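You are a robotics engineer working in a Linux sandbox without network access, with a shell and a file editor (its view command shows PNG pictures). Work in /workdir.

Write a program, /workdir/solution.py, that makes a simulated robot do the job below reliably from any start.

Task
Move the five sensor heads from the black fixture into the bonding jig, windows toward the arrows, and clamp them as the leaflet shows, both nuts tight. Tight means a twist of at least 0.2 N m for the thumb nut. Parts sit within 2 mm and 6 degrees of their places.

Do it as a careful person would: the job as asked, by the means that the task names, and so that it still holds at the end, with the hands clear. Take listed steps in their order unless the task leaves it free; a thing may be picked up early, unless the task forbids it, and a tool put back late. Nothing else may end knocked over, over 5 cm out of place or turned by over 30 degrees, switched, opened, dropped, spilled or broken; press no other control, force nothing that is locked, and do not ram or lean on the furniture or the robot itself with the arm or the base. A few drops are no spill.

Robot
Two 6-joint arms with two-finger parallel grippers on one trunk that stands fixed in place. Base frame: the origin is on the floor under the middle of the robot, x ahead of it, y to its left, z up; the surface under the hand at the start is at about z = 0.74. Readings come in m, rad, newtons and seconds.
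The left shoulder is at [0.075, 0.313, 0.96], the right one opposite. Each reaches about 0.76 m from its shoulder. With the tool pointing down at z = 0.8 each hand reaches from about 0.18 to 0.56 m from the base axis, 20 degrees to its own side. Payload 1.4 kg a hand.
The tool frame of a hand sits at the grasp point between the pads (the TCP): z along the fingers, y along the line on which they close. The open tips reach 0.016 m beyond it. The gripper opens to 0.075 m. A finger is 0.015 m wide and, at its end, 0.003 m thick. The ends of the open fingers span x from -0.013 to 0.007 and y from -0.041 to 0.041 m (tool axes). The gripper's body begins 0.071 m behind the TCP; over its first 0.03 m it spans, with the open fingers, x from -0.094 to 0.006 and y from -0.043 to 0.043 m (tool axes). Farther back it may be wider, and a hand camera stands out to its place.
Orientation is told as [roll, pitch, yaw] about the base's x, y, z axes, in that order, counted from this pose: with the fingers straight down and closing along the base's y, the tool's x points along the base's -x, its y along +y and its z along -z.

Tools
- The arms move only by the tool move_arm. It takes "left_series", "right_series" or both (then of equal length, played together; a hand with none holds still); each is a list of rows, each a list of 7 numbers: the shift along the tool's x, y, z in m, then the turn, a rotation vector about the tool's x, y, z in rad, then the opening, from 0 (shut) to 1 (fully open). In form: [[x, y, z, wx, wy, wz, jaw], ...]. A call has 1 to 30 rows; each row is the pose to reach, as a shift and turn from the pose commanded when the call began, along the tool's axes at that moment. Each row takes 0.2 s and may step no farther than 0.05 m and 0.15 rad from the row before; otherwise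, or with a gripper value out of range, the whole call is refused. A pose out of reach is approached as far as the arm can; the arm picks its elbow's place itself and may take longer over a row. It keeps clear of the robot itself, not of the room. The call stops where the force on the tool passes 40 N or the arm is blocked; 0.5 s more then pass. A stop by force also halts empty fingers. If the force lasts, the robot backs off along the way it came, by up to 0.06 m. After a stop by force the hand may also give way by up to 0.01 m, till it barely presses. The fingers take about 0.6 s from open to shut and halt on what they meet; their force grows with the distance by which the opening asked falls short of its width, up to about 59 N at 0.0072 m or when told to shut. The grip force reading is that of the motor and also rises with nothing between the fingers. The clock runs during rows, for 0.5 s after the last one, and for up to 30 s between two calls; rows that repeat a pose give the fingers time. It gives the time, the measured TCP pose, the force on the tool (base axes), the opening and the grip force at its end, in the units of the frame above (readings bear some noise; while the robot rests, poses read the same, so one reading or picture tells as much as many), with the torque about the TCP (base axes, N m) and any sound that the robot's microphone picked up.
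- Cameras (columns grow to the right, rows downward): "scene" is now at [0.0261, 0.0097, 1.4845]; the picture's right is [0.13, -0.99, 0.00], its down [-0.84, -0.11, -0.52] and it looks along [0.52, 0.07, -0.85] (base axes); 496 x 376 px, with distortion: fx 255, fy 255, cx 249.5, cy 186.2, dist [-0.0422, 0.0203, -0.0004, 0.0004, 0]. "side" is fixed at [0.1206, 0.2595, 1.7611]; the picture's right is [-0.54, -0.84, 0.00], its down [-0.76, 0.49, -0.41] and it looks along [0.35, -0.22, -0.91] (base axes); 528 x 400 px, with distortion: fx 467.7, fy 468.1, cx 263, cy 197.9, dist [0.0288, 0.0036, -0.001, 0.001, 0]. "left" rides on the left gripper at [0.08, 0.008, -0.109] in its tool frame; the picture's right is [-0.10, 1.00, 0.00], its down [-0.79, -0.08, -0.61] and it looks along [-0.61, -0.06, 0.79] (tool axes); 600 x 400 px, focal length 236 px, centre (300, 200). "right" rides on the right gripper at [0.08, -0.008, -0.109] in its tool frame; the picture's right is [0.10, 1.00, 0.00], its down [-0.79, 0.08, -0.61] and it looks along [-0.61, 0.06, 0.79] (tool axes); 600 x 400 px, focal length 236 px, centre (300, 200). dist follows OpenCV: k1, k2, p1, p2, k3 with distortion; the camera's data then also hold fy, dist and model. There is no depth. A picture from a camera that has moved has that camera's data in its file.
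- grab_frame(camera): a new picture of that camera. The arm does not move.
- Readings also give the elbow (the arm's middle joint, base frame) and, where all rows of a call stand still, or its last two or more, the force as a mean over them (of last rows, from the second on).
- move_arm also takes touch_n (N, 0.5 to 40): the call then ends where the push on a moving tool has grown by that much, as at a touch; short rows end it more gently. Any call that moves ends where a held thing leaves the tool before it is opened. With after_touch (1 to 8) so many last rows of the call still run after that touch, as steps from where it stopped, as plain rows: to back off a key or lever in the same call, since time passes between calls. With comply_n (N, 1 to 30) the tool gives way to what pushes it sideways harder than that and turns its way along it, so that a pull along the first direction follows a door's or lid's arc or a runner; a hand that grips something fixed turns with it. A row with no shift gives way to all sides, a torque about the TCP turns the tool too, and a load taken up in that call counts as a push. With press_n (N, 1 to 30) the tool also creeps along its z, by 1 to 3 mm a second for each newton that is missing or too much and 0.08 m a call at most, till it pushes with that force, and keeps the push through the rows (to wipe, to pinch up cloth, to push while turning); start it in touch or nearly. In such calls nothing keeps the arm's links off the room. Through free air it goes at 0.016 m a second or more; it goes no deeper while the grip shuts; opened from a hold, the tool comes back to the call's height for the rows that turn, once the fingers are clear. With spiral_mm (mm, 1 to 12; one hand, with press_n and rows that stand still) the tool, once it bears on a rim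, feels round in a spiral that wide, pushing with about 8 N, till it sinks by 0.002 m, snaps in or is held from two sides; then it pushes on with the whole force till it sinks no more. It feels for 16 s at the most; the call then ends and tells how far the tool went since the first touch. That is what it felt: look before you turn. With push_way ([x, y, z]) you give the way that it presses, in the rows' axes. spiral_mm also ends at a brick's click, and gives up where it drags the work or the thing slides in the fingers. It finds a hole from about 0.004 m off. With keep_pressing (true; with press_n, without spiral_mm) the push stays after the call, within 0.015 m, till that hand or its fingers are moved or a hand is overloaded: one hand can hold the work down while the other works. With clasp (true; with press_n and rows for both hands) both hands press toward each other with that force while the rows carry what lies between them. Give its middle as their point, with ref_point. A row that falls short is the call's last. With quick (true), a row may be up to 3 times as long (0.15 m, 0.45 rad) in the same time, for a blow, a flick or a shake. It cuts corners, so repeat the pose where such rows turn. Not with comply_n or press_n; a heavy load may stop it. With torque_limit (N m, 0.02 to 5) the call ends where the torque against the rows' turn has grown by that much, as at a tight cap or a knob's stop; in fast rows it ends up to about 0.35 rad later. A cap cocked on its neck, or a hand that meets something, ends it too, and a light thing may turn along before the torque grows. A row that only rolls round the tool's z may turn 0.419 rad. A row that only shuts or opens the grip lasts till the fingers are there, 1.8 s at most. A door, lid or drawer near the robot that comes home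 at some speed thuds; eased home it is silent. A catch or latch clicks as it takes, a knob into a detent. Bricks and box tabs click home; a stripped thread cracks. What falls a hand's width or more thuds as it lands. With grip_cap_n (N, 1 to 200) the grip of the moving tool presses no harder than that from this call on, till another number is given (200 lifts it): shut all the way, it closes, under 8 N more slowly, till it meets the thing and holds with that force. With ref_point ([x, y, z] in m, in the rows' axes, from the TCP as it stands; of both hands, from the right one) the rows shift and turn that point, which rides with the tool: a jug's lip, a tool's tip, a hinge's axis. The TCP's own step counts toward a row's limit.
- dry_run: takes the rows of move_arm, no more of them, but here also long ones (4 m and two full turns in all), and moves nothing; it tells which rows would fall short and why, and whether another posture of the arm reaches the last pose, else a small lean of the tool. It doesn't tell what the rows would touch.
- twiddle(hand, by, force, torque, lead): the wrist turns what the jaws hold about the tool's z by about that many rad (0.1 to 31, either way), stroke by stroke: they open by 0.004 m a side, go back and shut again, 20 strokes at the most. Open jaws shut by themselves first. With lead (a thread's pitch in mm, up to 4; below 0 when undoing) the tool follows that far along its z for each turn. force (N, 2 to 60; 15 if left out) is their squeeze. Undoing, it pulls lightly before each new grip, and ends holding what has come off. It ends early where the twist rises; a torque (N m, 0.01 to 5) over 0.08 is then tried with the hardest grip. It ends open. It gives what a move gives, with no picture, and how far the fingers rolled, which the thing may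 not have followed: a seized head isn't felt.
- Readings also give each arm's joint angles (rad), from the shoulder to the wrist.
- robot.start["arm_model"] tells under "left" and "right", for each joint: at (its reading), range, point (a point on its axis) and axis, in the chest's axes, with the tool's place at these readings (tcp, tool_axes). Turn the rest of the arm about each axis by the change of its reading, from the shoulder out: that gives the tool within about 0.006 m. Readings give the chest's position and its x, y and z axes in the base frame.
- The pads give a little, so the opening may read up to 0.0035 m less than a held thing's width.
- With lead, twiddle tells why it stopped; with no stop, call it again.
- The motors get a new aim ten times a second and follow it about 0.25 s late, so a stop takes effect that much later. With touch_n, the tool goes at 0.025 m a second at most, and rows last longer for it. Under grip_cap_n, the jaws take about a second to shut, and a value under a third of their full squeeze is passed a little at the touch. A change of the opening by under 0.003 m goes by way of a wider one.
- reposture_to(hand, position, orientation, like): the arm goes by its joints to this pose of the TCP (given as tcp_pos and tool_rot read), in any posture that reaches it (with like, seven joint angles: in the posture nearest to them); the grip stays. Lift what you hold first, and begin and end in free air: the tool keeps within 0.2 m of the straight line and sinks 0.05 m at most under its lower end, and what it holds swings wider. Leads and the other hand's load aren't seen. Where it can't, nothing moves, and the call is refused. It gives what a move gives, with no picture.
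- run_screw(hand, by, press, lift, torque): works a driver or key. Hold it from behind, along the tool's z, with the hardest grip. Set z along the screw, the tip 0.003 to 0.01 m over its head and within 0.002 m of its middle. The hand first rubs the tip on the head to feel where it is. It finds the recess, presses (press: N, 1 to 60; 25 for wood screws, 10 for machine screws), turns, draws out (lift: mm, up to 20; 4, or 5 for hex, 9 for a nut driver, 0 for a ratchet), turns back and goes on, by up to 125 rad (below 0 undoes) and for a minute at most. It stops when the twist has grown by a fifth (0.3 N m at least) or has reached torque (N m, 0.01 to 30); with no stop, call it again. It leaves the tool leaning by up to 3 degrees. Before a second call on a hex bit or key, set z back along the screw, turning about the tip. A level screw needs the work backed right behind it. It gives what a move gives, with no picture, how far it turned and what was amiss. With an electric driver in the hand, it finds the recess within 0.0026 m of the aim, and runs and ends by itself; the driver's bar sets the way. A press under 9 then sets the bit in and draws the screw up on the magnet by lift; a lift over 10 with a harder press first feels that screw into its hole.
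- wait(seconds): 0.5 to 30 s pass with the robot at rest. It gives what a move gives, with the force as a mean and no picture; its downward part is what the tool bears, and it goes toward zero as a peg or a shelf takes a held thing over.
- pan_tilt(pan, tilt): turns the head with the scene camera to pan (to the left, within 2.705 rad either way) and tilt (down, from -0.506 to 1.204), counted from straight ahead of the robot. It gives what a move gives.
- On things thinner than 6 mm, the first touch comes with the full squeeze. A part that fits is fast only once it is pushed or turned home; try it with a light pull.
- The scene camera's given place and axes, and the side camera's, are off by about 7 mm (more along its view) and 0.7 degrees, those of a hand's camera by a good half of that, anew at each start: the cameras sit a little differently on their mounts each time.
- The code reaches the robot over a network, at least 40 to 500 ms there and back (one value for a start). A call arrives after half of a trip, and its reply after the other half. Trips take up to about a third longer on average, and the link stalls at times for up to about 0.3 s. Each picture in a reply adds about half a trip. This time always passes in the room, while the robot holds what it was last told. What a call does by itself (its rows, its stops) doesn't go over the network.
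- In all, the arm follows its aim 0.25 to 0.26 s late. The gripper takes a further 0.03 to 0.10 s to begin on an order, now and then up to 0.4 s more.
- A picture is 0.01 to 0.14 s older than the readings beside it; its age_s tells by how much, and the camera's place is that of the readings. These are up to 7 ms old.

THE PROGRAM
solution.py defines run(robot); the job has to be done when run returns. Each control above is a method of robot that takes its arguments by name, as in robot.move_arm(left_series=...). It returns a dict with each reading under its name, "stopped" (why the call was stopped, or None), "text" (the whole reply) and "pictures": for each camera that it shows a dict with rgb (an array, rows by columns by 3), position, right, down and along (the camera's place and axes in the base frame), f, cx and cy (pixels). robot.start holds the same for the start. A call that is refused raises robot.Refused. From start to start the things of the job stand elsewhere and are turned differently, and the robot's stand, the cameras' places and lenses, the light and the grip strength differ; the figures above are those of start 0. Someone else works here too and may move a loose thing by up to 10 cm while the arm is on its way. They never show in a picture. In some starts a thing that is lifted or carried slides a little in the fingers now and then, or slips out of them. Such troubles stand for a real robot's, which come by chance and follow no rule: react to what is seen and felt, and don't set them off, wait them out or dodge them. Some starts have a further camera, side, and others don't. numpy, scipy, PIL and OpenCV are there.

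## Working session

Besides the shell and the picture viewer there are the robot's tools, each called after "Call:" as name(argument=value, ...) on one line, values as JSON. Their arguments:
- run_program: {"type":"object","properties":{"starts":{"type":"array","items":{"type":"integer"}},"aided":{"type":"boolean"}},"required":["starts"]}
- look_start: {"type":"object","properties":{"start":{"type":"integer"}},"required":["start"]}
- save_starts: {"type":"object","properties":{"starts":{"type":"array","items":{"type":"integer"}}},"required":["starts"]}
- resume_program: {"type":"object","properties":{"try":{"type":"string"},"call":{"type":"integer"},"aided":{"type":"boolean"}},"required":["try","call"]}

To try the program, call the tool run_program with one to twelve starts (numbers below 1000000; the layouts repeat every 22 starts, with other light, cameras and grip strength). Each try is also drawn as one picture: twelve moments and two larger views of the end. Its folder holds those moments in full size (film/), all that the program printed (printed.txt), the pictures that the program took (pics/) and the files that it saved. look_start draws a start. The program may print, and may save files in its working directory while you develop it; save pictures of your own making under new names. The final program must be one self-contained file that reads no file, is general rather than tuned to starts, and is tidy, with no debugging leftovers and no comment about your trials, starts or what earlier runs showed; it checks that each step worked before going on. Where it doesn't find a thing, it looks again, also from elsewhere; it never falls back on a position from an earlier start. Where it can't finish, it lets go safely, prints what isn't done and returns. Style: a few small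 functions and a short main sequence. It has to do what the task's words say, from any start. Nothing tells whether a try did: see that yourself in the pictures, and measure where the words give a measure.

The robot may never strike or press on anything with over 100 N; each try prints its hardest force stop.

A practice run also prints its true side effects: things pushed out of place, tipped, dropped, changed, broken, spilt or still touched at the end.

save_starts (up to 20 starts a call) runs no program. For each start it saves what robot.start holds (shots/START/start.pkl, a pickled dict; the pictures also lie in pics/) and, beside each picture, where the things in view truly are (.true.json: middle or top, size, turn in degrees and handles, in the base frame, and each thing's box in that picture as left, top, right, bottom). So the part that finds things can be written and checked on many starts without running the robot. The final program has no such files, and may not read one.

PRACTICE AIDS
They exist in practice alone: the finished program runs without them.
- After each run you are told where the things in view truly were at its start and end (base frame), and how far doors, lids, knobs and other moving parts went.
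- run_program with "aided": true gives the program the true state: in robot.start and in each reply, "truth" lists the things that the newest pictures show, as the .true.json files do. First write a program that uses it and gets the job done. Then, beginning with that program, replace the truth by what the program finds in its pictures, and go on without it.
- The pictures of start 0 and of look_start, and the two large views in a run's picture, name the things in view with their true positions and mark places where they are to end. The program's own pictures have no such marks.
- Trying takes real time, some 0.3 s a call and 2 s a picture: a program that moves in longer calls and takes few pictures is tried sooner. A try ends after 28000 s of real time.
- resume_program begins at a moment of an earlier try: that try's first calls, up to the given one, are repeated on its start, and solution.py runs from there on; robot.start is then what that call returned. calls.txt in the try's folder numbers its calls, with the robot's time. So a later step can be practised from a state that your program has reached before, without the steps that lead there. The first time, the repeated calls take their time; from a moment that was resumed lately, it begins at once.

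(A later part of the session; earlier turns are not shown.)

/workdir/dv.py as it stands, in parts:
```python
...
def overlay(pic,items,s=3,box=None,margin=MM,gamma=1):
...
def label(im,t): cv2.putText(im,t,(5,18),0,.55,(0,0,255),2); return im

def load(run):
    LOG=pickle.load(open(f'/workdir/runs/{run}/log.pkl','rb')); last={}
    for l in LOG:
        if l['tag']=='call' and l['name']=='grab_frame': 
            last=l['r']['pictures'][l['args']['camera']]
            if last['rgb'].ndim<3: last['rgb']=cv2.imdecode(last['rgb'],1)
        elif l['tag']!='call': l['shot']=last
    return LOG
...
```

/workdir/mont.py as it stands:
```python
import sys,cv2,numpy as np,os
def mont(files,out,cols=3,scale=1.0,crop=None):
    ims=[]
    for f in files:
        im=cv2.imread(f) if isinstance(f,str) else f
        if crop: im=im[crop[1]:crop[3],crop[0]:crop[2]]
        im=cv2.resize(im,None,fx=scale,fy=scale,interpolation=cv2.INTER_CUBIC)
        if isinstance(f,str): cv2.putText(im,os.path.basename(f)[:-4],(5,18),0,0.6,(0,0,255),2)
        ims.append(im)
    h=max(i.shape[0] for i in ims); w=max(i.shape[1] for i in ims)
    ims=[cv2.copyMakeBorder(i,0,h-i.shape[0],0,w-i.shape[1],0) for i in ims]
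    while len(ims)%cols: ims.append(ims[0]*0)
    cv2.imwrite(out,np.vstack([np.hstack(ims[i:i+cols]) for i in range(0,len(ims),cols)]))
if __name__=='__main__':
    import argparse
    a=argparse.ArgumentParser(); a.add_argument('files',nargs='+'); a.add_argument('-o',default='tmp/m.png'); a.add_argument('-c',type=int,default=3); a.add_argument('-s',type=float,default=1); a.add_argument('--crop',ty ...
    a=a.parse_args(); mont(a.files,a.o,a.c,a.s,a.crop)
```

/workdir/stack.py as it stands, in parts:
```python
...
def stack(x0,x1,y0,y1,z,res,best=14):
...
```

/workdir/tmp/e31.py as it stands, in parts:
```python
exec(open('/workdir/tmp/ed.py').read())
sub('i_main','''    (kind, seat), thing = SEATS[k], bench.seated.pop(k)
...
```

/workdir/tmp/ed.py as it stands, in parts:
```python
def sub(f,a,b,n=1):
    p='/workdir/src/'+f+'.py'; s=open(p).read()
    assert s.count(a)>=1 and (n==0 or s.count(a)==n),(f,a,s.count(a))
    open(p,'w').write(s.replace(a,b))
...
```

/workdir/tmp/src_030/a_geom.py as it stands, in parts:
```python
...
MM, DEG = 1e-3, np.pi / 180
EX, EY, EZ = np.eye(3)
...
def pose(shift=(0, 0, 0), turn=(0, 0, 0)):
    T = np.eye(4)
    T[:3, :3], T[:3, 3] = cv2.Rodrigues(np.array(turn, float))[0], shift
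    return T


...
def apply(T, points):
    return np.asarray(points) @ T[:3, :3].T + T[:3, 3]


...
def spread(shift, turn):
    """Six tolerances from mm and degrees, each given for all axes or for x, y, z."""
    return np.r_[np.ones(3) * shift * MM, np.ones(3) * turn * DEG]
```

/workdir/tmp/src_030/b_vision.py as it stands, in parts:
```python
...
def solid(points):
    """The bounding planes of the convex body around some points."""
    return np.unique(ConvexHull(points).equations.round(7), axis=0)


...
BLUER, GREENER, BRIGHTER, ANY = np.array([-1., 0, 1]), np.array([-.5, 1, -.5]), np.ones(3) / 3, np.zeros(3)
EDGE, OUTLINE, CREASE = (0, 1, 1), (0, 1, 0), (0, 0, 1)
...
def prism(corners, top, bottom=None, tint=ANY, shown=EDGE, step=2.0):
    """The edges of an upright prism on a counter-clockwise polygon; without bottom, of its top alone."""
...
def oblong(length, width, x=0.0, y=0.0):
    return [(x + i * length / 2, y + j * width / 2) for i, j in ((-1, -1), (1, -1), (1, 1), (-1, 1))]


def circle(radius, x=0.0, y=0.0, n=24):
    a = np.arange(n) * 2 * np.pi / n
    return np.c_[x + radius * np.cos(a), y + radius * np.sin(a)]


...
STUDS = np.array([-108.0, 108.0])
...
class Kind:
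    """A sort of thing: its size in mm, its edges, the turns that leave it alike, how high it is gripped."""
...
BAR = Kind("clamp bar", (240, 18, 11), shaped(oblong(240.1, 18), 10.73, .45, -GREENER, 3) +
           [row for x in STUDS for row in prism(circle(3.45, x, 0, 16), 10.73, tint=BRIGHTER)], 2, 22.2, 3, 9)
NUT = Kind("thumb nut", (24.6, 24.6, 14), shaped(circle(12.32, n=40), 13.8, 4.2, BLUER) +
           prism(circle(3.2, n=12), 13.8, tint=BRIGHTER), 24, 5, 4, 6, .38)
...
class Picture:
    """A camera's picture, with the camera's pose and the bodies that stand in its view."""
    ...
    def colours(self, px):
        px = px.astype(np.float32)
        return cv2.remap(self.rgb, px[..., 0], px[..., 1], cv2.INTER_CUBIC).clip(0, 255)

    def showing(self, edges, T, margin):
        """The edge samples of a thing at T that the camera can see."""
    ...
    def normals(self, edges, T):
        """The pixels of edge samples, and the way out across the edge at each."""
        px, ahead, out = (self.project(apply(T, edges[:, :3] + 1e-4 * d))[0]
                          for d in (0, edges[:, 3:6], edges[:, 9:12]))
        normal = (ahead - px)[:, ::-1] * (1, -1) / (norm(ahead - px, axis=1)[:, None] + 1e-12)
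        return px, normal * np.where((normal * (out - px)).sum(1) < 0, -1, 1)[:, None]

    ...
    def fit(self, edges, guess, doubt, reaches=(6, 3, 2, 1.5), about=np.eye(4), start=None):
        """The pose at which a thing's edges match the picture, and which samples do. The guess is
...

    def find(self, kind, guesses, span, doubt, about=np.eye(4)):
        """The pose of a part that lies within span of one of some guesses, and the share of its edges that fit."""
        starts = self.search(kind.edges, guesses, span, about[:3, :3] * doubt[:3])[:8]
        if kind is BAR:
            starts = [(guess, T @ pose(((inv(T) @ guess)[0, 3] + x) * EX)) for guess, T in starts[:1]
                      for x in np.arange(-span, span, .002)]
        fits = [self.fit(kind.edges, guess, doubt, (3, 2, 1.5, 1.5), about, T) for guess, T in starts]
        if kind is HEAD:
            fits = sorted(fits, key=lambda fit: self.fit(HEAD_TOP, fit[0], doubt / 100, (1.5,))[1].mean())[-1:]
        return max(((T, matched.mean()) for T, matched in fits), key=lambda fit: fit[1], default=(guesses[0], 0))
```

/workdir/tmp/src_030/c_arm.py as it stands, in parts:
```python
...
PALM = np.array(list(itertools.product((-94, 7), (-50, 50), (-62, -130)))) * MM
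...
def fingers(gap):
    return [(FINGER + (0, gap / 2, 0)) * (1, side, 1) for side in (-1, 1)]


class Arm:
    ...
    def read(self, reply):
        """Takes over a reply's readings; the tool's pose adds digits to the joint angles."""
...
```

View /workdir/tmp/a.png

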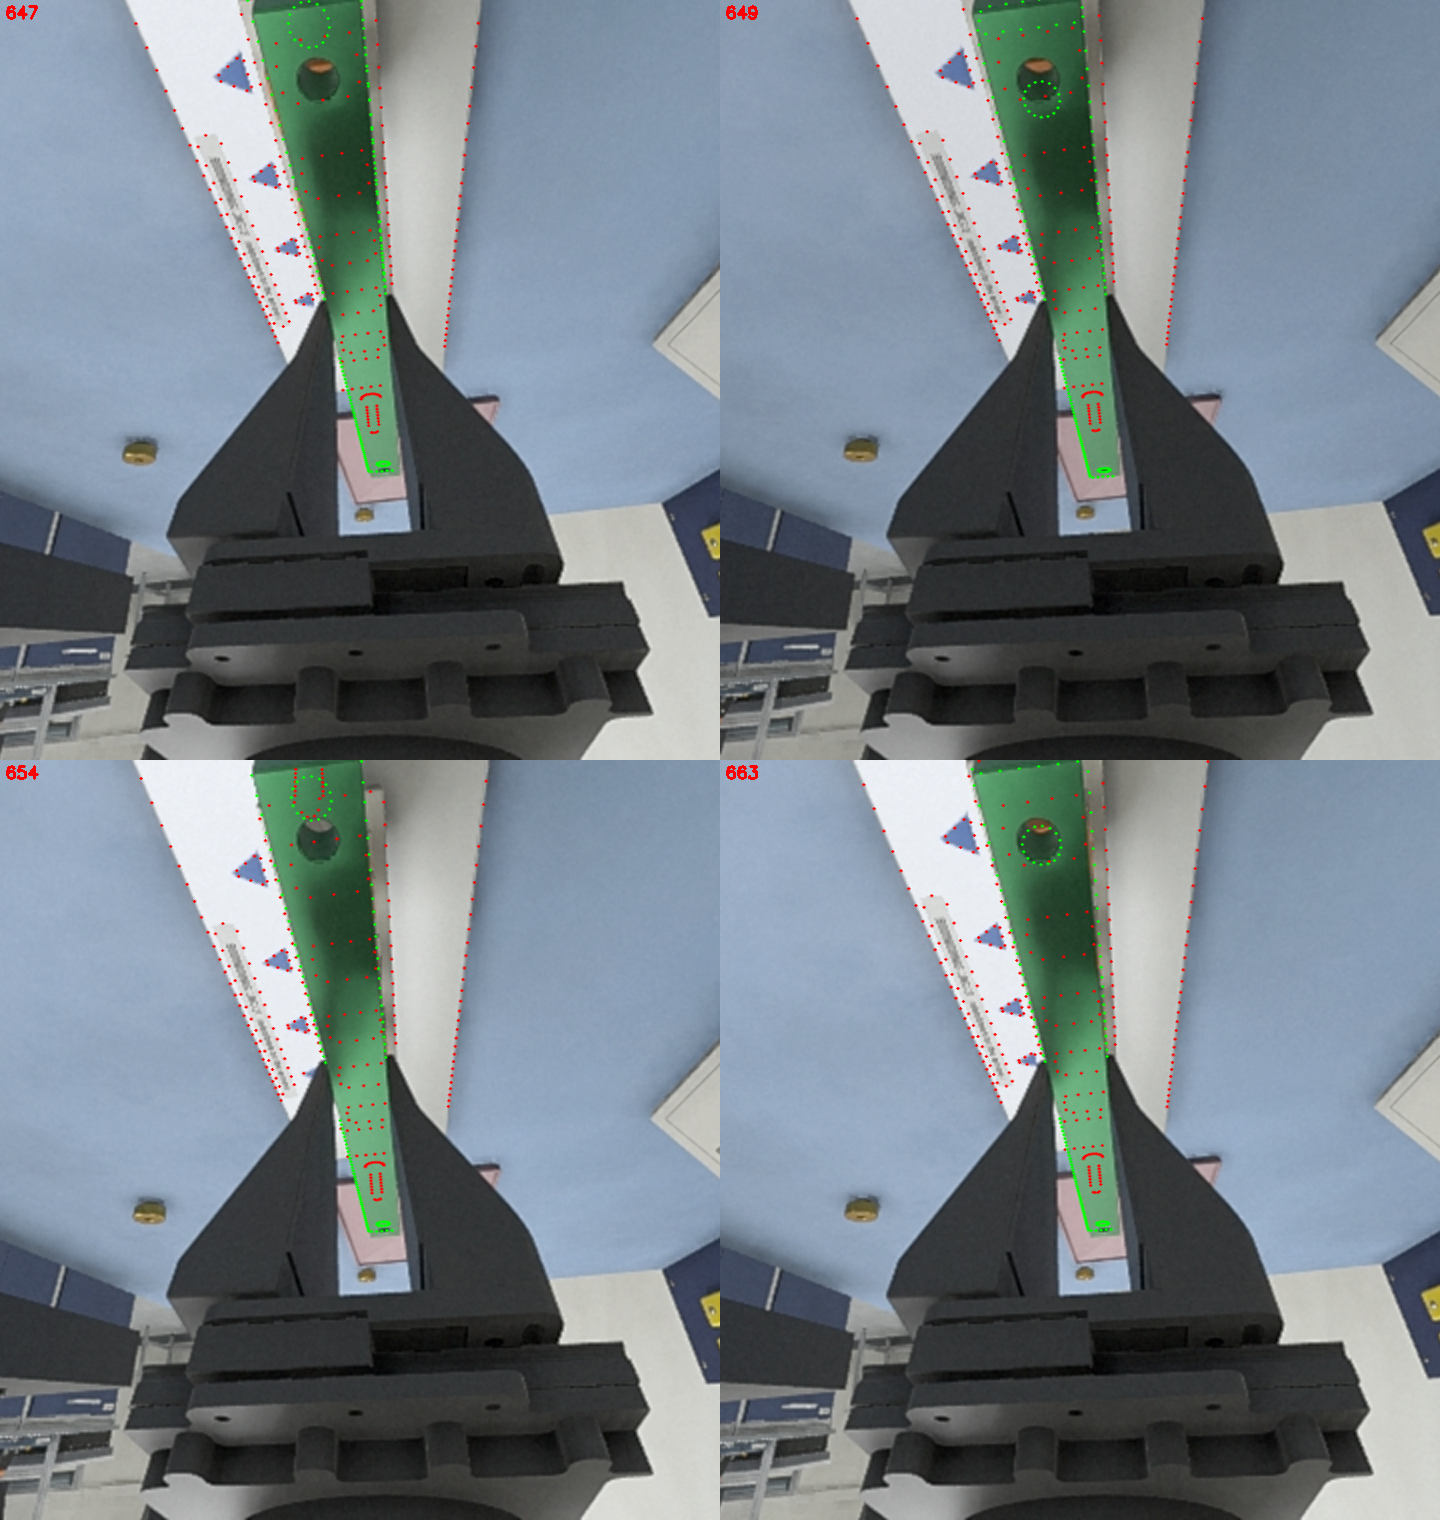

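```bash
cd /workdir; cat dv.py; cat > tmp/bar1.py <<'E'
exec(open('dv.py').read())
import glob,pickle
cases=[]
for run in sorted(glob.glob('runs/0[23]*_start*')):
    run=run[5:]
    if not run.startswith(('029','030')): continue
    L=load(run); truth=None; jig=None
    for l in L:
        if l['tag']=='call' and l['r'].get('truth'):
            hs=[t['centre'] for t in l['r']['truth'] if t['name']=='sensor head' and abs(t['centre'][2]-.761)<.0011]
            if len(hs)==5 and jig is None: jig=np.median(hs,0)*(1,1,0)+(0,0,.752)
    if jig is None: print(run,'no jig'); continue
    for l in L:
        if l['tag']=='call' and l['r'].get('truth'):
            b=[t for t in l['r']['truth'] if t['name']=='clamp bar']; truth=b[0] if b else None
        if l['tag']=='look': lk=l
        if l['tag'] in('inhand','locate') and l['kind']=='clamp bar' and truth is not None:
            cases.append(dict(run=run,n=l['n'],tag=l['tag'],shot=l['shot'],cam=l['cam'],tool=lk['tool'],gap=lk['gap'],fixed=lk['fixed'],before=l['before'],T=l['T'],share=l['share'],true=np.array(truth['centre'])-jig))
pickle.dump(cases,open('tmp/barcases.pkl','wb'))
import collections
by=collections.defaultdict(list)
for c in cases:
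    if c['fixed']: by[c['run'],c['tag']].append(round(float((apply(c['T'],[0,0,.0055])-c['true'])@c['T'][:3,0]*1000)))
for k,v in by.items(): print(k,*v)
E
python3 tmp/bar1.py
```

```text
import sys,pickle,time,glob,os; sys.path.insert(0,'/workdir')
from mont import mont
for f in sorted(glob.glob('/workdir/src/*.py')): exec(compile(open(f).read(),f,'exec'))
np.set_printoptions(precision=2,suppress=True,linewidth=200)
def camT(pic):
    R=np.array([pic['right'],pic['down'],pic['along']]).T
    u,_,v=np.linalg.svd(R); T=np.eye(4); T[:3,:3]=u@v; T[:3,3]=pic['position']; return T
def tw(T): return twist(T)/spread(1,1)
def overlay(pic,items,s=3,box=None,margin=MM,gamma=1):
    im=cv2.resize((255*(pic.rgb[...,::-1]/255)**gamma).astype(np.uint8),None,fx=s,fy=s,interpolation=cv2.INTER_CUBIC)
    allp=[]
    for (E,T),col in zip(items,itertools.cycle([(0,0,255),(0,255,0),(255,0,255),(0,255,255)])):
        X=pic.showing(E,T,margin)[:,:3] if E.shape[1]>3 else E
        if len(X)==0: continue
        px=pic.project(apply(T,X))[0]; allp.append(px)
        for p in (px+.5)*s-.5:
            if np.abs(p).max()<9000: cv2.circle(im,(int(p[0]*16),int(p[1]*16)),14,col,-1,cv2.LINE_AA,4)
    if box:
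        c=(allp[-1].min(0)+allp[-1].max(0))/2*s if allp else np.array([300,200])*s
        im=cv2.getRectSubPix(im,(box[0]*s,box[1]*s),(float(round(c[0]))+.5,float(round(c[1]))+.5))
    return im
def label(im,t): cv2.putText(im,t,(5,18),0,.55,(0,0,255),2); return im

def load(run):
    LOG=pickle.load(open(f'/workdir/runs/{run}/log.pkl','rb')); last={}
    for l in LOG:
        if l['tag']=='call' and l['name']=='grab_frame': 
            last=l['r']['pictures'][l['args']['camera']]
            if last['rgb'].ndim<3: last['rgb']=cv2.imdecode(last['rgb'],1)
        elif l['tag']!='call': l['shot']=last
    return LOG
def crop(rgb,c,w,h,s,gamma=1):
    im=cv2.getRectSubPix(np.ascontiguousarray(rgb[...,::-1]).astype(np.uint8),(w,h),(float(round(c[0]))-.5,float(round(c[1]))-.5))
    return (255*(cv2.resize(im,None,fx=s,fy=s,interpolation=cv2.INTER_CUBIC)/255.)**gamma).astype(np.uint8)

def note(*a,**k): pass
029_start3 no jig
('029_start0', 'locate') 1 1 1 2 2 0 1
('029_start0', 'inhand') 1 2 1 2 0 0
('029_start1', 'locate') -1 -1 1 1 0 0 0 0 0 1 2
('029_start1', 'inhand') 1 1 1 1 1 1
('029_start12', 'locate') 0 -1 -1 -6 2 0 5 13 16 15 15 7 2 1
('029_start12', 'inhand') -4 1 0 1 0 7 7 7 5 7 7 8 7 6 8 7 7 9 6 7 8 6 6 8 7 3 3 7 1 6 7 6 7 7 6 1 6 2 1 2 1 6 3 1 5 7 7 6 6 6 7 5 7 1 7 6 7 6 7 1 1 2 2 6 6 0 1 1 2 1 0
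('029_start5', 'locate') -1 0 0 0 0 0 1
('029_start5', 'inhand') 1 1 1 0 0 1 1 5 1 1 0 0 1 2 1
('030_start23', 'locate') -1 1 1 1 1 1
('030_start23', 'inhand') 1 1 0 1 0 1 1
('030_start25', 'locate') 0 0 0 0 -1 2 2 2 -1 0
('030_start25', 'inhand') 1 0 1 0 1 0 1 -6 1 -1 1 1 -8 1 1 1 -1
('030_start30', 'locate') -1
('030_start31', 'locate') -1 2 2 2 0 0
('030_start31', 'inhand') 2 1 -1 2 2 1 0 2 1
('030_start33', 'locate') -1 49 1 2 0 1 1 0 0 1 0
('030_start33', 'inhand') 1 1 -7 0 -6 0 1 1 -7 1 2 2 1 1
('030_start34', 'locate') 0 -2 -2 -3 -5 0 2 1 3 3 0 1 2 3 1 1
('030_start34', 'inhand') 1 0 1 0 -13 -14 -14 -7 -9 -9 4 3 -7 -7 -7 -1 -9 -4 1 1 0 1 -1
('030_start36', 'locate') -2 1 0 0 1 0 1 1 0 0 0
('030_start36', 'inhand') 1 -5 -6 0 1 1 1 2 2
('030_start37', 'locate') 0 0 1 1 1
('030_start37', 'inhand') 1 1 1 1 1 2 2 1 2 1 2 2 1 2 2 2 2 2 2 2 2 1 1 0
('030_start40', 'locate') 0
('030_start41', 'locate') 0 1 1 -1 -1 0 0 0 0 0
('030_start41', 'inhand') 1 1 1 1 1
('030_start43', 'locate') 0 0 1 1 1 0 0 0 0 -1 0 0 0 -1 0 0 0 -1 1 0 1 1
('030_start43', 'inhand') 0 1 0 -5 -7 0 0 -3 1 1 1 1 1 1
```

```bash
cd /workdir; cat > tmp/bar2.py <<'E'
exec(open('dv.py').read())
import collections
cases=[c for c in pickle.load(open('tmp/barcases.pkl','rb')) if c['fixed']]
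ENDS=[r for r in prism(oblong(240.1,18),10.73,.45,ANY,EDGE,1.5) if abs(r[4])>.9]
MARKS=np.array(ENDS+[row for x in STUDS for row in prism(circle(3.45,x,0,24),10.73)])
def contrast(p,edges,T):
    px,normal=p.normals(edges,T)
    a,b=(np.sqrt(p.colours((px+k*normal)[None]))[0] for k in(-1,1))
    return norm(a-b,axis=1).clip(0,CLIP)
def scan(p,T,span):
    xs=np.arange(-span,span,.0003)
    sc=[]
    for x in xs:
        X=T@pose(x*EX); e=p.showing(MARKS,X,MM)
        if len(e)<3: sc.append(0); continue
        w=1/norm(apply(X,e[:,:3])-p.camera[:3,3],axis=1)**POW
        sc.append((contrast(p,e,X)*w).sum()/w.sum())
    return xs,np.array(sc)
for CLIP,POW in ((1,1),(.6,1),(2,1),(1,2)):
    errs=collections.defaultdict(list)
    for c in cases:
        p=Picture(c['shot'],c['cam'],[solid(apply(c['tool'],q)) for q in(*fingers(c['gap']),PALM)])
        e0=(apply(c['T'],[0,0,.0055])-c['true'])@c['T'][:3,0]
        if abs(e0)>.03: continue
        T=c['T']@pose(-e0*EX)
        xs,sc=scan(p,T,.016); errs[c['run'],c['tag']].append(round(xs[sc.argmax()]*1000))
    a=np.concatenate([v for k,v in errs.items() if k[1]=='inhand']); b=np.concatenate([v for k,v in errs.items() if k[1]=='locate'])
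    print(CLIP,POW,'inhand bad',(abs(a-1)>2).sum(),len(a),'locate bad',(abs(b)>3).sum(),len(b))
    if (CLIP,POW)==(1,1):
        for k,v in errs.items(): print(k,*v)
E
time python3 tmp/bar2.py
```

```text
1 1 inhand bad 0 220 locate bad 8 137
('029_start0', 'locate') 0 -1 1 0 1 1 -2
('029_start0', 'inhand') 0 1 1 1 2 1
('029_start1', 'locate') -1 -1 0 1 1 0 0 1 0 3 1
('029_start1', 'inhand') 1 1 1 1 1 1
('029_start12', 'locate') -1 -1 0 2 2 7 1 1 11 10 10 1 5 1
('029_start12', 'inhand') 0 1 0 1 1 1 1 1 0 1 1 1 0 1 0 1 1 1 1 0 1 1 1 1 1 1 1 1 1 0 0 1 1 0 1 1 1 1 1 1 1 2 1 1 0 1 0 1 1 1 1 1 1 1 1 0 1 1 0 0 0 1 1 1 1 1 0 0 1 1 0
('029_start5', 'locate') -1 0 0 0 0 1 0
('029_start5', 'inhand') 1 1 1 1 0 1 2 0 1 1 1 1 1 2 1
('030_start23', 'locate') -1 1 1 1 2 13
('030_start23', 'inhand') 1 2 1 1 1 1 1
('030_start25', 'locate') 0 0 0 0 1 2 1 1 1 0
('030_start25', 'inhand') 0 1 0 1 1 0 2 1 1 1 1 1 0 1 1 0 0
('030_start30', 'locate') -2
('030_start31', 'locate') -1 1 1 2 -1 0
('030_start31', 'inhand') 1 1 0 1 1 2 1 1 2
('030_start33', 'locate') -1 1 1 0 -2 0 1 0 0 0
('030_start33', 'inhand') 1 0 1 0 1 0 0 1 1 0 1 1 1 1
('030_start34', 'locate') -1 -4 1 1 1 0 2 2 3 3 0 2 2 3 3 1
('030_start34', 'inhand') 0 0 0 1 1 1 1 1 0 0 0 -1 0 1 0 -1 -1 1 1 1 0 2 1
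('030_start36', 'locate') -1 1 1 1 1 -1 0 -1 -1 4 0
('030_start36', 'inhand') 0 1 0 0 0 0 0 1 1
('030_start37', 'locate') -1 0 1 1 3
('030_start37', 'inhand') 1 1 2 2 2 2 3 1 1 1 2 2 2 2 1 2 1 1 1 2 1 1 1 0
('030_start40', 'locate') 0
('030_start41', 'locate') -1 0 0 -1 0 0 0 -1 -2 -1
('030_start41', 'inhand') 1 1 1 1 1
('030_start43', 'locate') -1 -1 0 0 0 0 0 0 0 0 0 0 0 -1 0 0 0 1 0 -1 2 0
('030_start43', 'inhand') 1 1 0 0 0 0 0 0 1 1 1 1 1 1
0.6 1 inhand bad 0 220 locate bad 8 137
2 1 inhand bad 1 220 locate bad 7 137
1 2 inhand bad 0 220 locate bad 7 137
real	1m31.341s
user	1m31.239s
sys	0m0.268s
```

```bash
cd /workdir; cat > tmp/e1.py <<'E'
exec(open('/workdir/tmp/ed.py').read())
f='src/b_vision.py'
sub(f,'''NUT = Kind(''','''BAR_MARKS = np.array([row for row in prism(oblong(240.1, 18), 10.73, .45, step=1.5) if abs(row[4]) > .9] +
                     [row for x in STUDS for row in prism(circle(3.45, x, 0), 10.73)])
NUT = Kind(''')
sub(f,'''    def find(self, kind''','''    def contrast(self, edges, T):
        """How much the colour changes across some edges; the near ones count more."""
        seen = self.showing(edges, T, MM)
        if len(seen) < 3:
            return 0
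        px, normal = self.normals(seen, T)
        inner, outer = np.sqrt(self.colours(np.stack([px - normal, px + normal])))
        nearness = 1 / norm(apply(T, seen[:, :3]) - self.camera[:3, 3], axis=1)
        return np.average(norm(outer - inner, axis=1).clip(0, 1), weights=nearness)

    def find(self, kind''')
sub(f,'''        if kind is BAR:
            starts = [(guess, T @ pose(((inv(T) @ guess)[0, 3] + x) * EX)) for guess, T in starts[:1]
                      for x in np.arange(-span, span, .002)]
''','''        if kind is BAR and starts:
            guess, T = starts[0]
            T = self.fit(kind.edges, guess, doubt, (3, 2, 1.5), about, T)[0]
            T = T @ pose((inv(T) @ guess)[0, 3] * EX)
            x = max(np.arange(-2 * span, 2 * span, .4 * MM),
                    key=lambda x: self.contrast(BAR_MARKS, T @ pose(x * EX)) - .03 * (x / span) ** 2)
            starts = [(guess @ pose(x * EX), T @ pose(x * EX))]
''')
E
cat tmp/ed.py; python3 tmp/e1.py; cat > tmp/bar3.py <<'E'
exec(open('dv.py').read())
import collections
cases=[c for c in pickle.load(open('tmp/barcases.pkl','rb')) if c['fixed']]
errs=collections.defaultdict(list); sh=collections.defaultdict(list)
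for c in cases:
    p=Picture(c['shot'],c['cam'],[solid(apply(c['tool'],q)) for q in(*fingers(c['gap']),PALM)])
    if c['tag']=='inhand': T,s=p.find(BAR,[c['before']],.008,spread(np.array([3,1,2]),np.array([.5,3,1])))
    else:
        rough=c['gap']>.07; span=.016 if rough else .012
        T,s=p.find(BAR,[c['before']@pose(turn=t*EZ) for t in (BAR.headings if rough else (0,))],span,spread(np.array((4,4,.1) if rough else (1.5,1.5,.2)),np.array([.05,.05,10])))
    e=(apply(T,[0,0,.0055])-c['true'])@T[:3,0]*1000
    errs[c['run'],c['tag']].append(round(e)); sh[c['tag']].append(s-c['share'])
    if abs(e)>4 or s<.6: print(c['run'],c['n'],c['tag'],round(e,1),round(s,2),round(c['share'],2),round(c['gap']*1000))
for k,v in errs.items(): print(k,*v)
print({k:(np.mean(v),np.min(v)) for k,v in sh.items()})
E
time python3 tmp/bar3.py
```

```text
def sub(f,a,b,n=1):
    p='/workdir/src/'+f+'.py'; s=open(p).read()
    assert s.count(a)>=1 and (n==0 or s.count(a)==n),(f,a,s.count(a))
    open(p,'w').write(s.replace(a,b))
def redef(f,head,new):
    """replace the def/class that starts with head (with its indentation) by new"""
    p='/workdir/src/'+f+'.py'; L=open(p).read().split('\n')
    i=[k for k,l in enumerate(L) if l.startswith(head)]; assert len(i)==1,(f,head,i); i=i[0]
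    ind=len(head)-len(head.lstrip()); j=i+1
    while j<len(L) and (not L[j].strip() or len(L[j])-len(L[j].lstrip())>ind): j+=1
    while not L[j-1].strip(): j-=1
    open(p,'w').write('\n'.join(L[:i]+(new.strip('\n').split('\n') if new.strip() else [])+L[j:]))
029_start0 588 locate -6.6 0.72 0.81 75
029_start12 589 locate 2.1 0.54 0.56 28
029_start12 592 locate -6.2 0.56 0.56 28
029_start12 601 inhand -4.1 0.72 0.72 18
029_start12 623 locate 5.3 0.81 0.78 32
029_start12 626 locate 12.4 0.79 0.76 32
029_start12 629 locate 13.4 0.73 0.7 32
029_start12 632 locate 15.1 0.83 0.82 32
029_start12 635 locate 14.5 0.82 0.75 32
029_start12 643 locate 16.2 0.62 0.6 32
029_start12 647 inhand 7.1 0.86 0.86 18
029_start12 650 inhand 7.1 0.87 0.87 18
029_start12 652 inhand 6.8 0.86 0.86 18
029_start12 655 inhand 5.3 0.86 0.86 17
029_start12 657 inhand 6.7 0.87 0.87 17
029_start12 660 inhand 6.9 0.88 0.88 17
029_start12 662 inhand 7.6 0.88 0.88 17
029_start12 664 inhand 7.0 0.88 0.88 17
029_start12 668 inhand 6.2 0.87 0.87 17
029_start12 671 inhand 7.8 0.87 0.87 17
029_start12 674 inhand 7.1 0.87 0.87 17
029_start12 677 inhand 6.6 0.87 0.87 17
029_start12 679 inhand 8.7 0.88 0.88 17
029_start12 682 inhand 6.0 0.88 0.88 17
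029_start12 685 inhand 6.6 0.87 0.87 17
029_start12 688 inhand 8.1 0.87 0.87 17
029_start12 690 inhand 5.8 0.88 0.88 17
029_start12 692 inhand 5.7 0.88 0.88 17
029_start12 695 inhand 8.4 0.87 0.87 17
029_start12 697 inhand 6.8 0.86 0.86 17
029_start12 704 inhand 7.1 0.85 0.85 17
029_start12 710 inhand 5.5 0.86 0.86 17
029_start12 714 inhand 7.1 0.87 0.87 17
029_start12 716 inhand 5.8 0.87 0.87 17
029_start12 719 inhand 7.5 0.88 0.88 17
029_start12 721 inhand 6.9 0.88 0.88 17
029_start12 723 inhand 5.8 0.88 0.88 17
029_start12 729 inhand 5.5 0.86 0.86 17
029_start12 742 inhand 5.9 0.82 0.82 17
029_start12 752 inhand 4.7 0.87 0.87 17
029_start12 754 inhand 7.5 0.88 0.88 17
029_start12 758 inhand 6.8 0.88 0.88 17
029_start12 760 inhand 6.1 0.87 0.87 17
029_start12 762 inhand 5.9 0.87 0.87 17
029_start12 764 inhand 6.2 0.86 0.86 17
029_start12 766 inhand 7.1 0.88 0.88 17
029_start12 769 inhand 5.5 0.87 0.87 17
029_start12 771 inhand 6.8 0.88 0.88 17
029_start12 778 inhand 7.1 0.88 0.88 17
029_start12 781 inhand 5.7 0.88 0.88 17
029_start12 784 inhand 7.1 0.88 0.88 17
029_start12 786 inhand 5.7 0.88 0.88 17
029_start12 789 inhand 6.8 0.86 0.86 17
029_start12 801 inhand 6.4 0.79 0.79 17
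029_start12 803 inhand 6.1 0.82 0.82 17
029_start5 546 inhand 5.5 0.65 0.65 17
029_start5 569 locate 4.3 0.76 0.77 75
030_start25 584 inhand -5.5 0.74 0.73 17
030_start25 596 inhand -7.7 0.76 0.75 17
030_start33 47 locate 49.1 0.05 0.05 31
030_start33 573 inhand -6.9 0.85 0.85 17
030_start33 579 inhand -6.3 0.89 0.89 17
030_start33 591 inhand -7.2 0.85 0.85 17
030_start34 616 locate -4.6 0.75 0.75 34
030_start34 633 inhand -12.6 0.84 0.84 17
030_start34 636 inhand -14.3 0.85 0.85 17
030_start34 639 inhand -14.0 0.8 0.8 17
030_start34 641 inhand -7.3 0.79 0.79 17
030_start34 644 inhand -9.1 0.78 0.78 17
030_start34 647 inhand -8.8 0.81 0.81 17
030_start34 654 inhand -7.2 0.75 0.75 17
030_start34 657 inhand -7.0 0.8 0.8 17
030_start34 660 inhand -7.4 0.77 0.77 17
030_start34 666 inhand -9.5 0.79 0.79 17
030_start34 773 inhand -4.3 0.82 0.82 17
030_start36 573 inhand -4.9 0.93 0.93 17
030_start36 576 inhand -5.7 0.93 0.93 17
030_start43 890 inhand -5.2 0.88 0.88 17
030_start43 893 inhand -7.0 0.88 0.88 17
('029_start0', 'locate') 1 1 1 1 2 0 -7
('029_start0', 'inhand') 1 2 1 2 0 0
('029_start1', 'locate') -1 -1 1 0 0 0 0 1 0 3 2
('029_start1', 'inhand') 1 1 1 1 1 1
('029_start12', 'locate') 0 -1 -1 2 -6 1 5 12 13 15 15 16 2 1
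('029_start12', 'inhand') -4 1 0 1 0 7 7 7 5 7 7 8 7 6 8 7 7 9 6 7 8 6 6 8 7 3 3 7 1 6 7 6 7 7 6 1 6 2 1 2 1 6 3 1 5 7 7 6 6 6 7 5 7 1 7 6 7 6 7 1 1 2 2 6 6 0 1 1 2 1 0
('029_start5', 'locate') -1 0 0 0 1 4 1
('029_start5', 'inhand') 1 1 1 0 0 1 1 5 1 1 0 0 1 2 1
('030_start23', 'locate') -1 1 1 1 1 1
('030_start23', 'inhand') 1 1 0 1 0 1 1
('030_start25', 'locate') 0 0 0 0 -1 2 2 2 -1 0
('030_start25', 'inhand') 1 0 1 0 1 0 1 -6 1 -1 1 1 -8 1 1 1 -1
('030_start30', 'locate') -1
('030_start31', 'locate') -1 2 2 2 0 0
('030_start31', 'inhand') 2 1 -1 2 2 1 0 2 1
('030_start33', 'locate') -1 49 1 2 0 1 1 0 0 1 0
('030_start33', 'inhand') 1 1 -7 0 -6 0 1 1 -7 1 2 2 1 1
('030_start34', 'locate') 0 -2 -2 -3 -5 0 2 1 3 3 0 1 2 3 1 1
('030_start34', 'inhand') 1 0 1 0 -13 -14 -14 -7 -9 -9 4 3 -7 -7 -7 -1 -9 -4 1 1 0 1 -1
('030_start36', 'locate') -2 1 0 0 1 0 1 1 0 0 0
('030_start36', 'inhand') 1 -5 -6 0 1 1 1 2 2
('030_start37', 'locate') 0 0 1 1 0
('030_start37', 'inhand') 1 1 1 1 1 2 2 1 2 1 2 2 1 2 2 2 2 2 2 2 2 1 1 0
('030_start40', 'locate') 0
('030_start41', 'locate') 0 1 1 -1 -1 0 0 0 0 0
('030_start41', 'inhand') 1 1 1 1 1
('030_start43', 'locate') 0 0 1 1 1 0 0 0 0 -1 0 0 0 -1 0 0 0 -1 1 0 1 1
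('030_start43', 'inhand') 0 1 0 -5 -7 0 0 -3 1 1 1 1 1 -3
{'locate': (np.float64(0.0012095238098131479), np.float64(-0.09100404752578672)), 'inhand': (np.float64(0.00013969167628586303), np.float64(-0.0235271974402409))}Traceback (most recent call last):
  File "/workdir/tmp/e1.py", line 3, in <module>
    sub(f,'''NUT = Kind(''','''BAR_MARKS = np.array([row for row in prism(oblong(240.1, 18), 10.73, .45, step=1.5) if abs(row[4]) > .9] +
    ~~~^^^^^^^^^^^^^^^^^^^^^^^^^^^^^^^^^^^^^^^^^^^^^^^^^^^^^^^^^^^^^^^^^^^^^^^^^^^^^^^^^^^^^^^^^^^^^^^^^^^^^^^^^^^^^^^^^^^^^^^^^^^^^^^^^^
                         [row for x in STUDS for row in prism(circle(3.45, x, 0), 10.73)])
                         ^^^^^^^^^^^^^^^^^^^^^^^^^^^^^^^^^^^^^^^^^^^^^^^^^^^^^^^^^^^^^^^^^
    NUT = Kind(''')
    ^^^^^^^^^^^^^^^
  File "<string>", line 2, in sub
FileNotFoundError: [Errno 2] No such file or directory: '/workdir/src/src/b_vision.py.py'

real	2m51.150s
user	2m39.507s
sys	0m11.745s
```

```bash
cd /workdir; sed -i "s#f='src/b_vision.py'#f='b_vision'#" tmp/e1.py; python3 tmp/e1.py && sed -i 's/^for k,v in errs.items(): print(k,\*v)/print({t:np.percentile(np.concatenate([v for k,v in errs.items() if k[1]==t]),[2,16,50,84,98]) for t in ("inhand","locate")})/' tmp/bar3.py && time python3 tmp/bar3.py | head -30
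```

```text
029_start12 589 locate 2.2 0.47 0.56 28
029_start12 592 locate 1.1 0.56 0.56 28
029_start12 615 locate 9.3 0.87 0.88 75
029_start12 629 locate 10.6 0.66 0.7 32
029_start12 632 locate 10.2 0.76 0.82 32
029_start12 635 locate 11.6 0.78 0.75 32
030_start23 695 locate 11.9 0.91 0.91 75
030_start33 47 locate 47.8 0.04 0.05 31
{'inhand': array([0.  , 0.  , 1.  , 1.96, 2.  ]), 'locate': array([-2.  ,  0.  ,  0.  ,  1.  , 11.26])}
{'locate': (np.float64(-0.00699554062082399), np.float64(-0.10326364099949015)), 'inhand': (np.float64(-0.006132792135644149), np.float64(-0.21276595744680848))}
real	2m39.171s
user	2m26.280s
sys	0m13.020s
```

```bash
cd /workdir; cat > tmp/bar4.py <<'E'
exec(open('dv.py').read())
cases=[c for c in pickle.load(open('tmp/barcases.pkl','rb')) if c['fixed'] and c['tag']=='locate' and c['gap']>.07 and c['true'][2]>.02]
ims=[]
for c in cases:
    p=Picture(c['shot'],c['cam'],[solid(apply(c['tool'],q)) for q in(*fingers(c['gap']),PALM)])
    T,s=p.find(BAR,[c['before']],.004,spread(np.array((1,1,.1)),np.array([.05,.05,10])))
    print(c['run'],c['n'],((apply(T,[0,0,.0055])-c['true'])*1000).round(1),round(s,2),((apply(c['T'],[0,0,.0055])-c['true'])*1000).round(1),round(c['share'],2))
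    if c['run']=='030_start23' or c['run']=='029_start0': ims.append(label(overlay(p,[(BAR_MARKS,T)],1),str(c['n'])))
mont(ims,'tmp/a.png',2)
E
python3 tmp/bar4.py
```

```text
029_start0 586 [ 0.1  0.4 -0.8] 0.89 [-0.   0.4 -0.8] 0.87
029_start0 588 [-0.2 -0.9 -0.8] 0.69 [-0.2  0.6 -0.8] 0.81
029_start1 610 [ 0.5 -3.2 -0.7] 0.84 [ 0.5 -1.2 -0.7] 0.85
029_start1 612 [ 0.9 -0.8 -0.6] 0.88 [ 1.1 -1.6 -0.7] 0.88
029_start12 615 [ 0.7 -7.1 -2.7] 0.85 [ 0.6 -0.1 -2.7] 0.88
029_start12 823 [ 0.  -2.2 -0.7] 0.9 [ 0.  -1.5 -0.7] 0.91
029_start12 825 [ 0.7 -0.4 -0.7] 0.84 [ 0.6 -1.4 -0.7] 0.85
029_start5 569 [ 0.9 -0.9 -0.7] 0.74 [ 0.9 -0.4 -0.7] 0.77
029_start5 571 [ 0.4 -0.6 -0.8] 0.79 [ 0.4 -0.6 -0.8] 0.78
030_start23 695 [ 0.6 -1.4 -0.7] 0.9 [ 0.5 -1.1 -0.7] 0.91
030_start25 612 [ 0.5 -0.4 -0.8] 0.87 [ 0.4 -0.7 -0.8] 0.86
030_start25 614 [ 0.7 -0.3 -0.8] 0.9 [ 0.7 -0.4 -0.8] 0.88
030_start31 621 [ 0.1 -0.2 -0.7] 0.67 [ 0.1  0.1 -0.7] 0.73
030_start31 623 [ 0.1 -0.4 -0.8] 0.86 [ 0.  -0.3 -0.8] 0.84
030_start33 657 [ 0.2  0.1 -0.7] 0.82 [ 0.2 -0.7 -0.7] 0.9
030_start33 659 [ 0.3 -0.2 -0.8] 0.91 [ 0.2 -0.2 -0.7] 0.89
030_start34 791 [-0.3 -0.7 -0.8] 0.92 [-0.3 -0.8 -0.8] 0.91
030_start34 793 [-0.  -0.8 -0.8] 0.9 [-0.  -0.8 -0.8] 0.87
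030_start36 596 [ 0.4  0.2 -0.7] 0.81 [ 0.4 -0.2 -0.7] 0.86
030_start36 598 [ 0.3 -0.1 -0.6] 0.92 [ 0.3 -0.2 -0.6] 0.91
030_start37 649 [ 0.4 -1.3 -0.8] 0.9 [ 0.3 -0.7 -0.7] 0.93
030_start41 544 [ 0.4 -0.5 -0.8] 0.89 [ 0.3  0.2 -0.7] 0.87
030_start41 546 [ 0.6  0.2 -0.7] 0.89 [ 0.5  0.3 -0.7] 0.89
030_start43 982 [ 0.3 -1.5 -0.8] 0.86 [ 0.2 -0.7 -0.7] 0.88
030_start43 984 [ 0.3 -0.5 -0.7] 0.88 [ 0.2 -0.6 -0.7] 0.86
```

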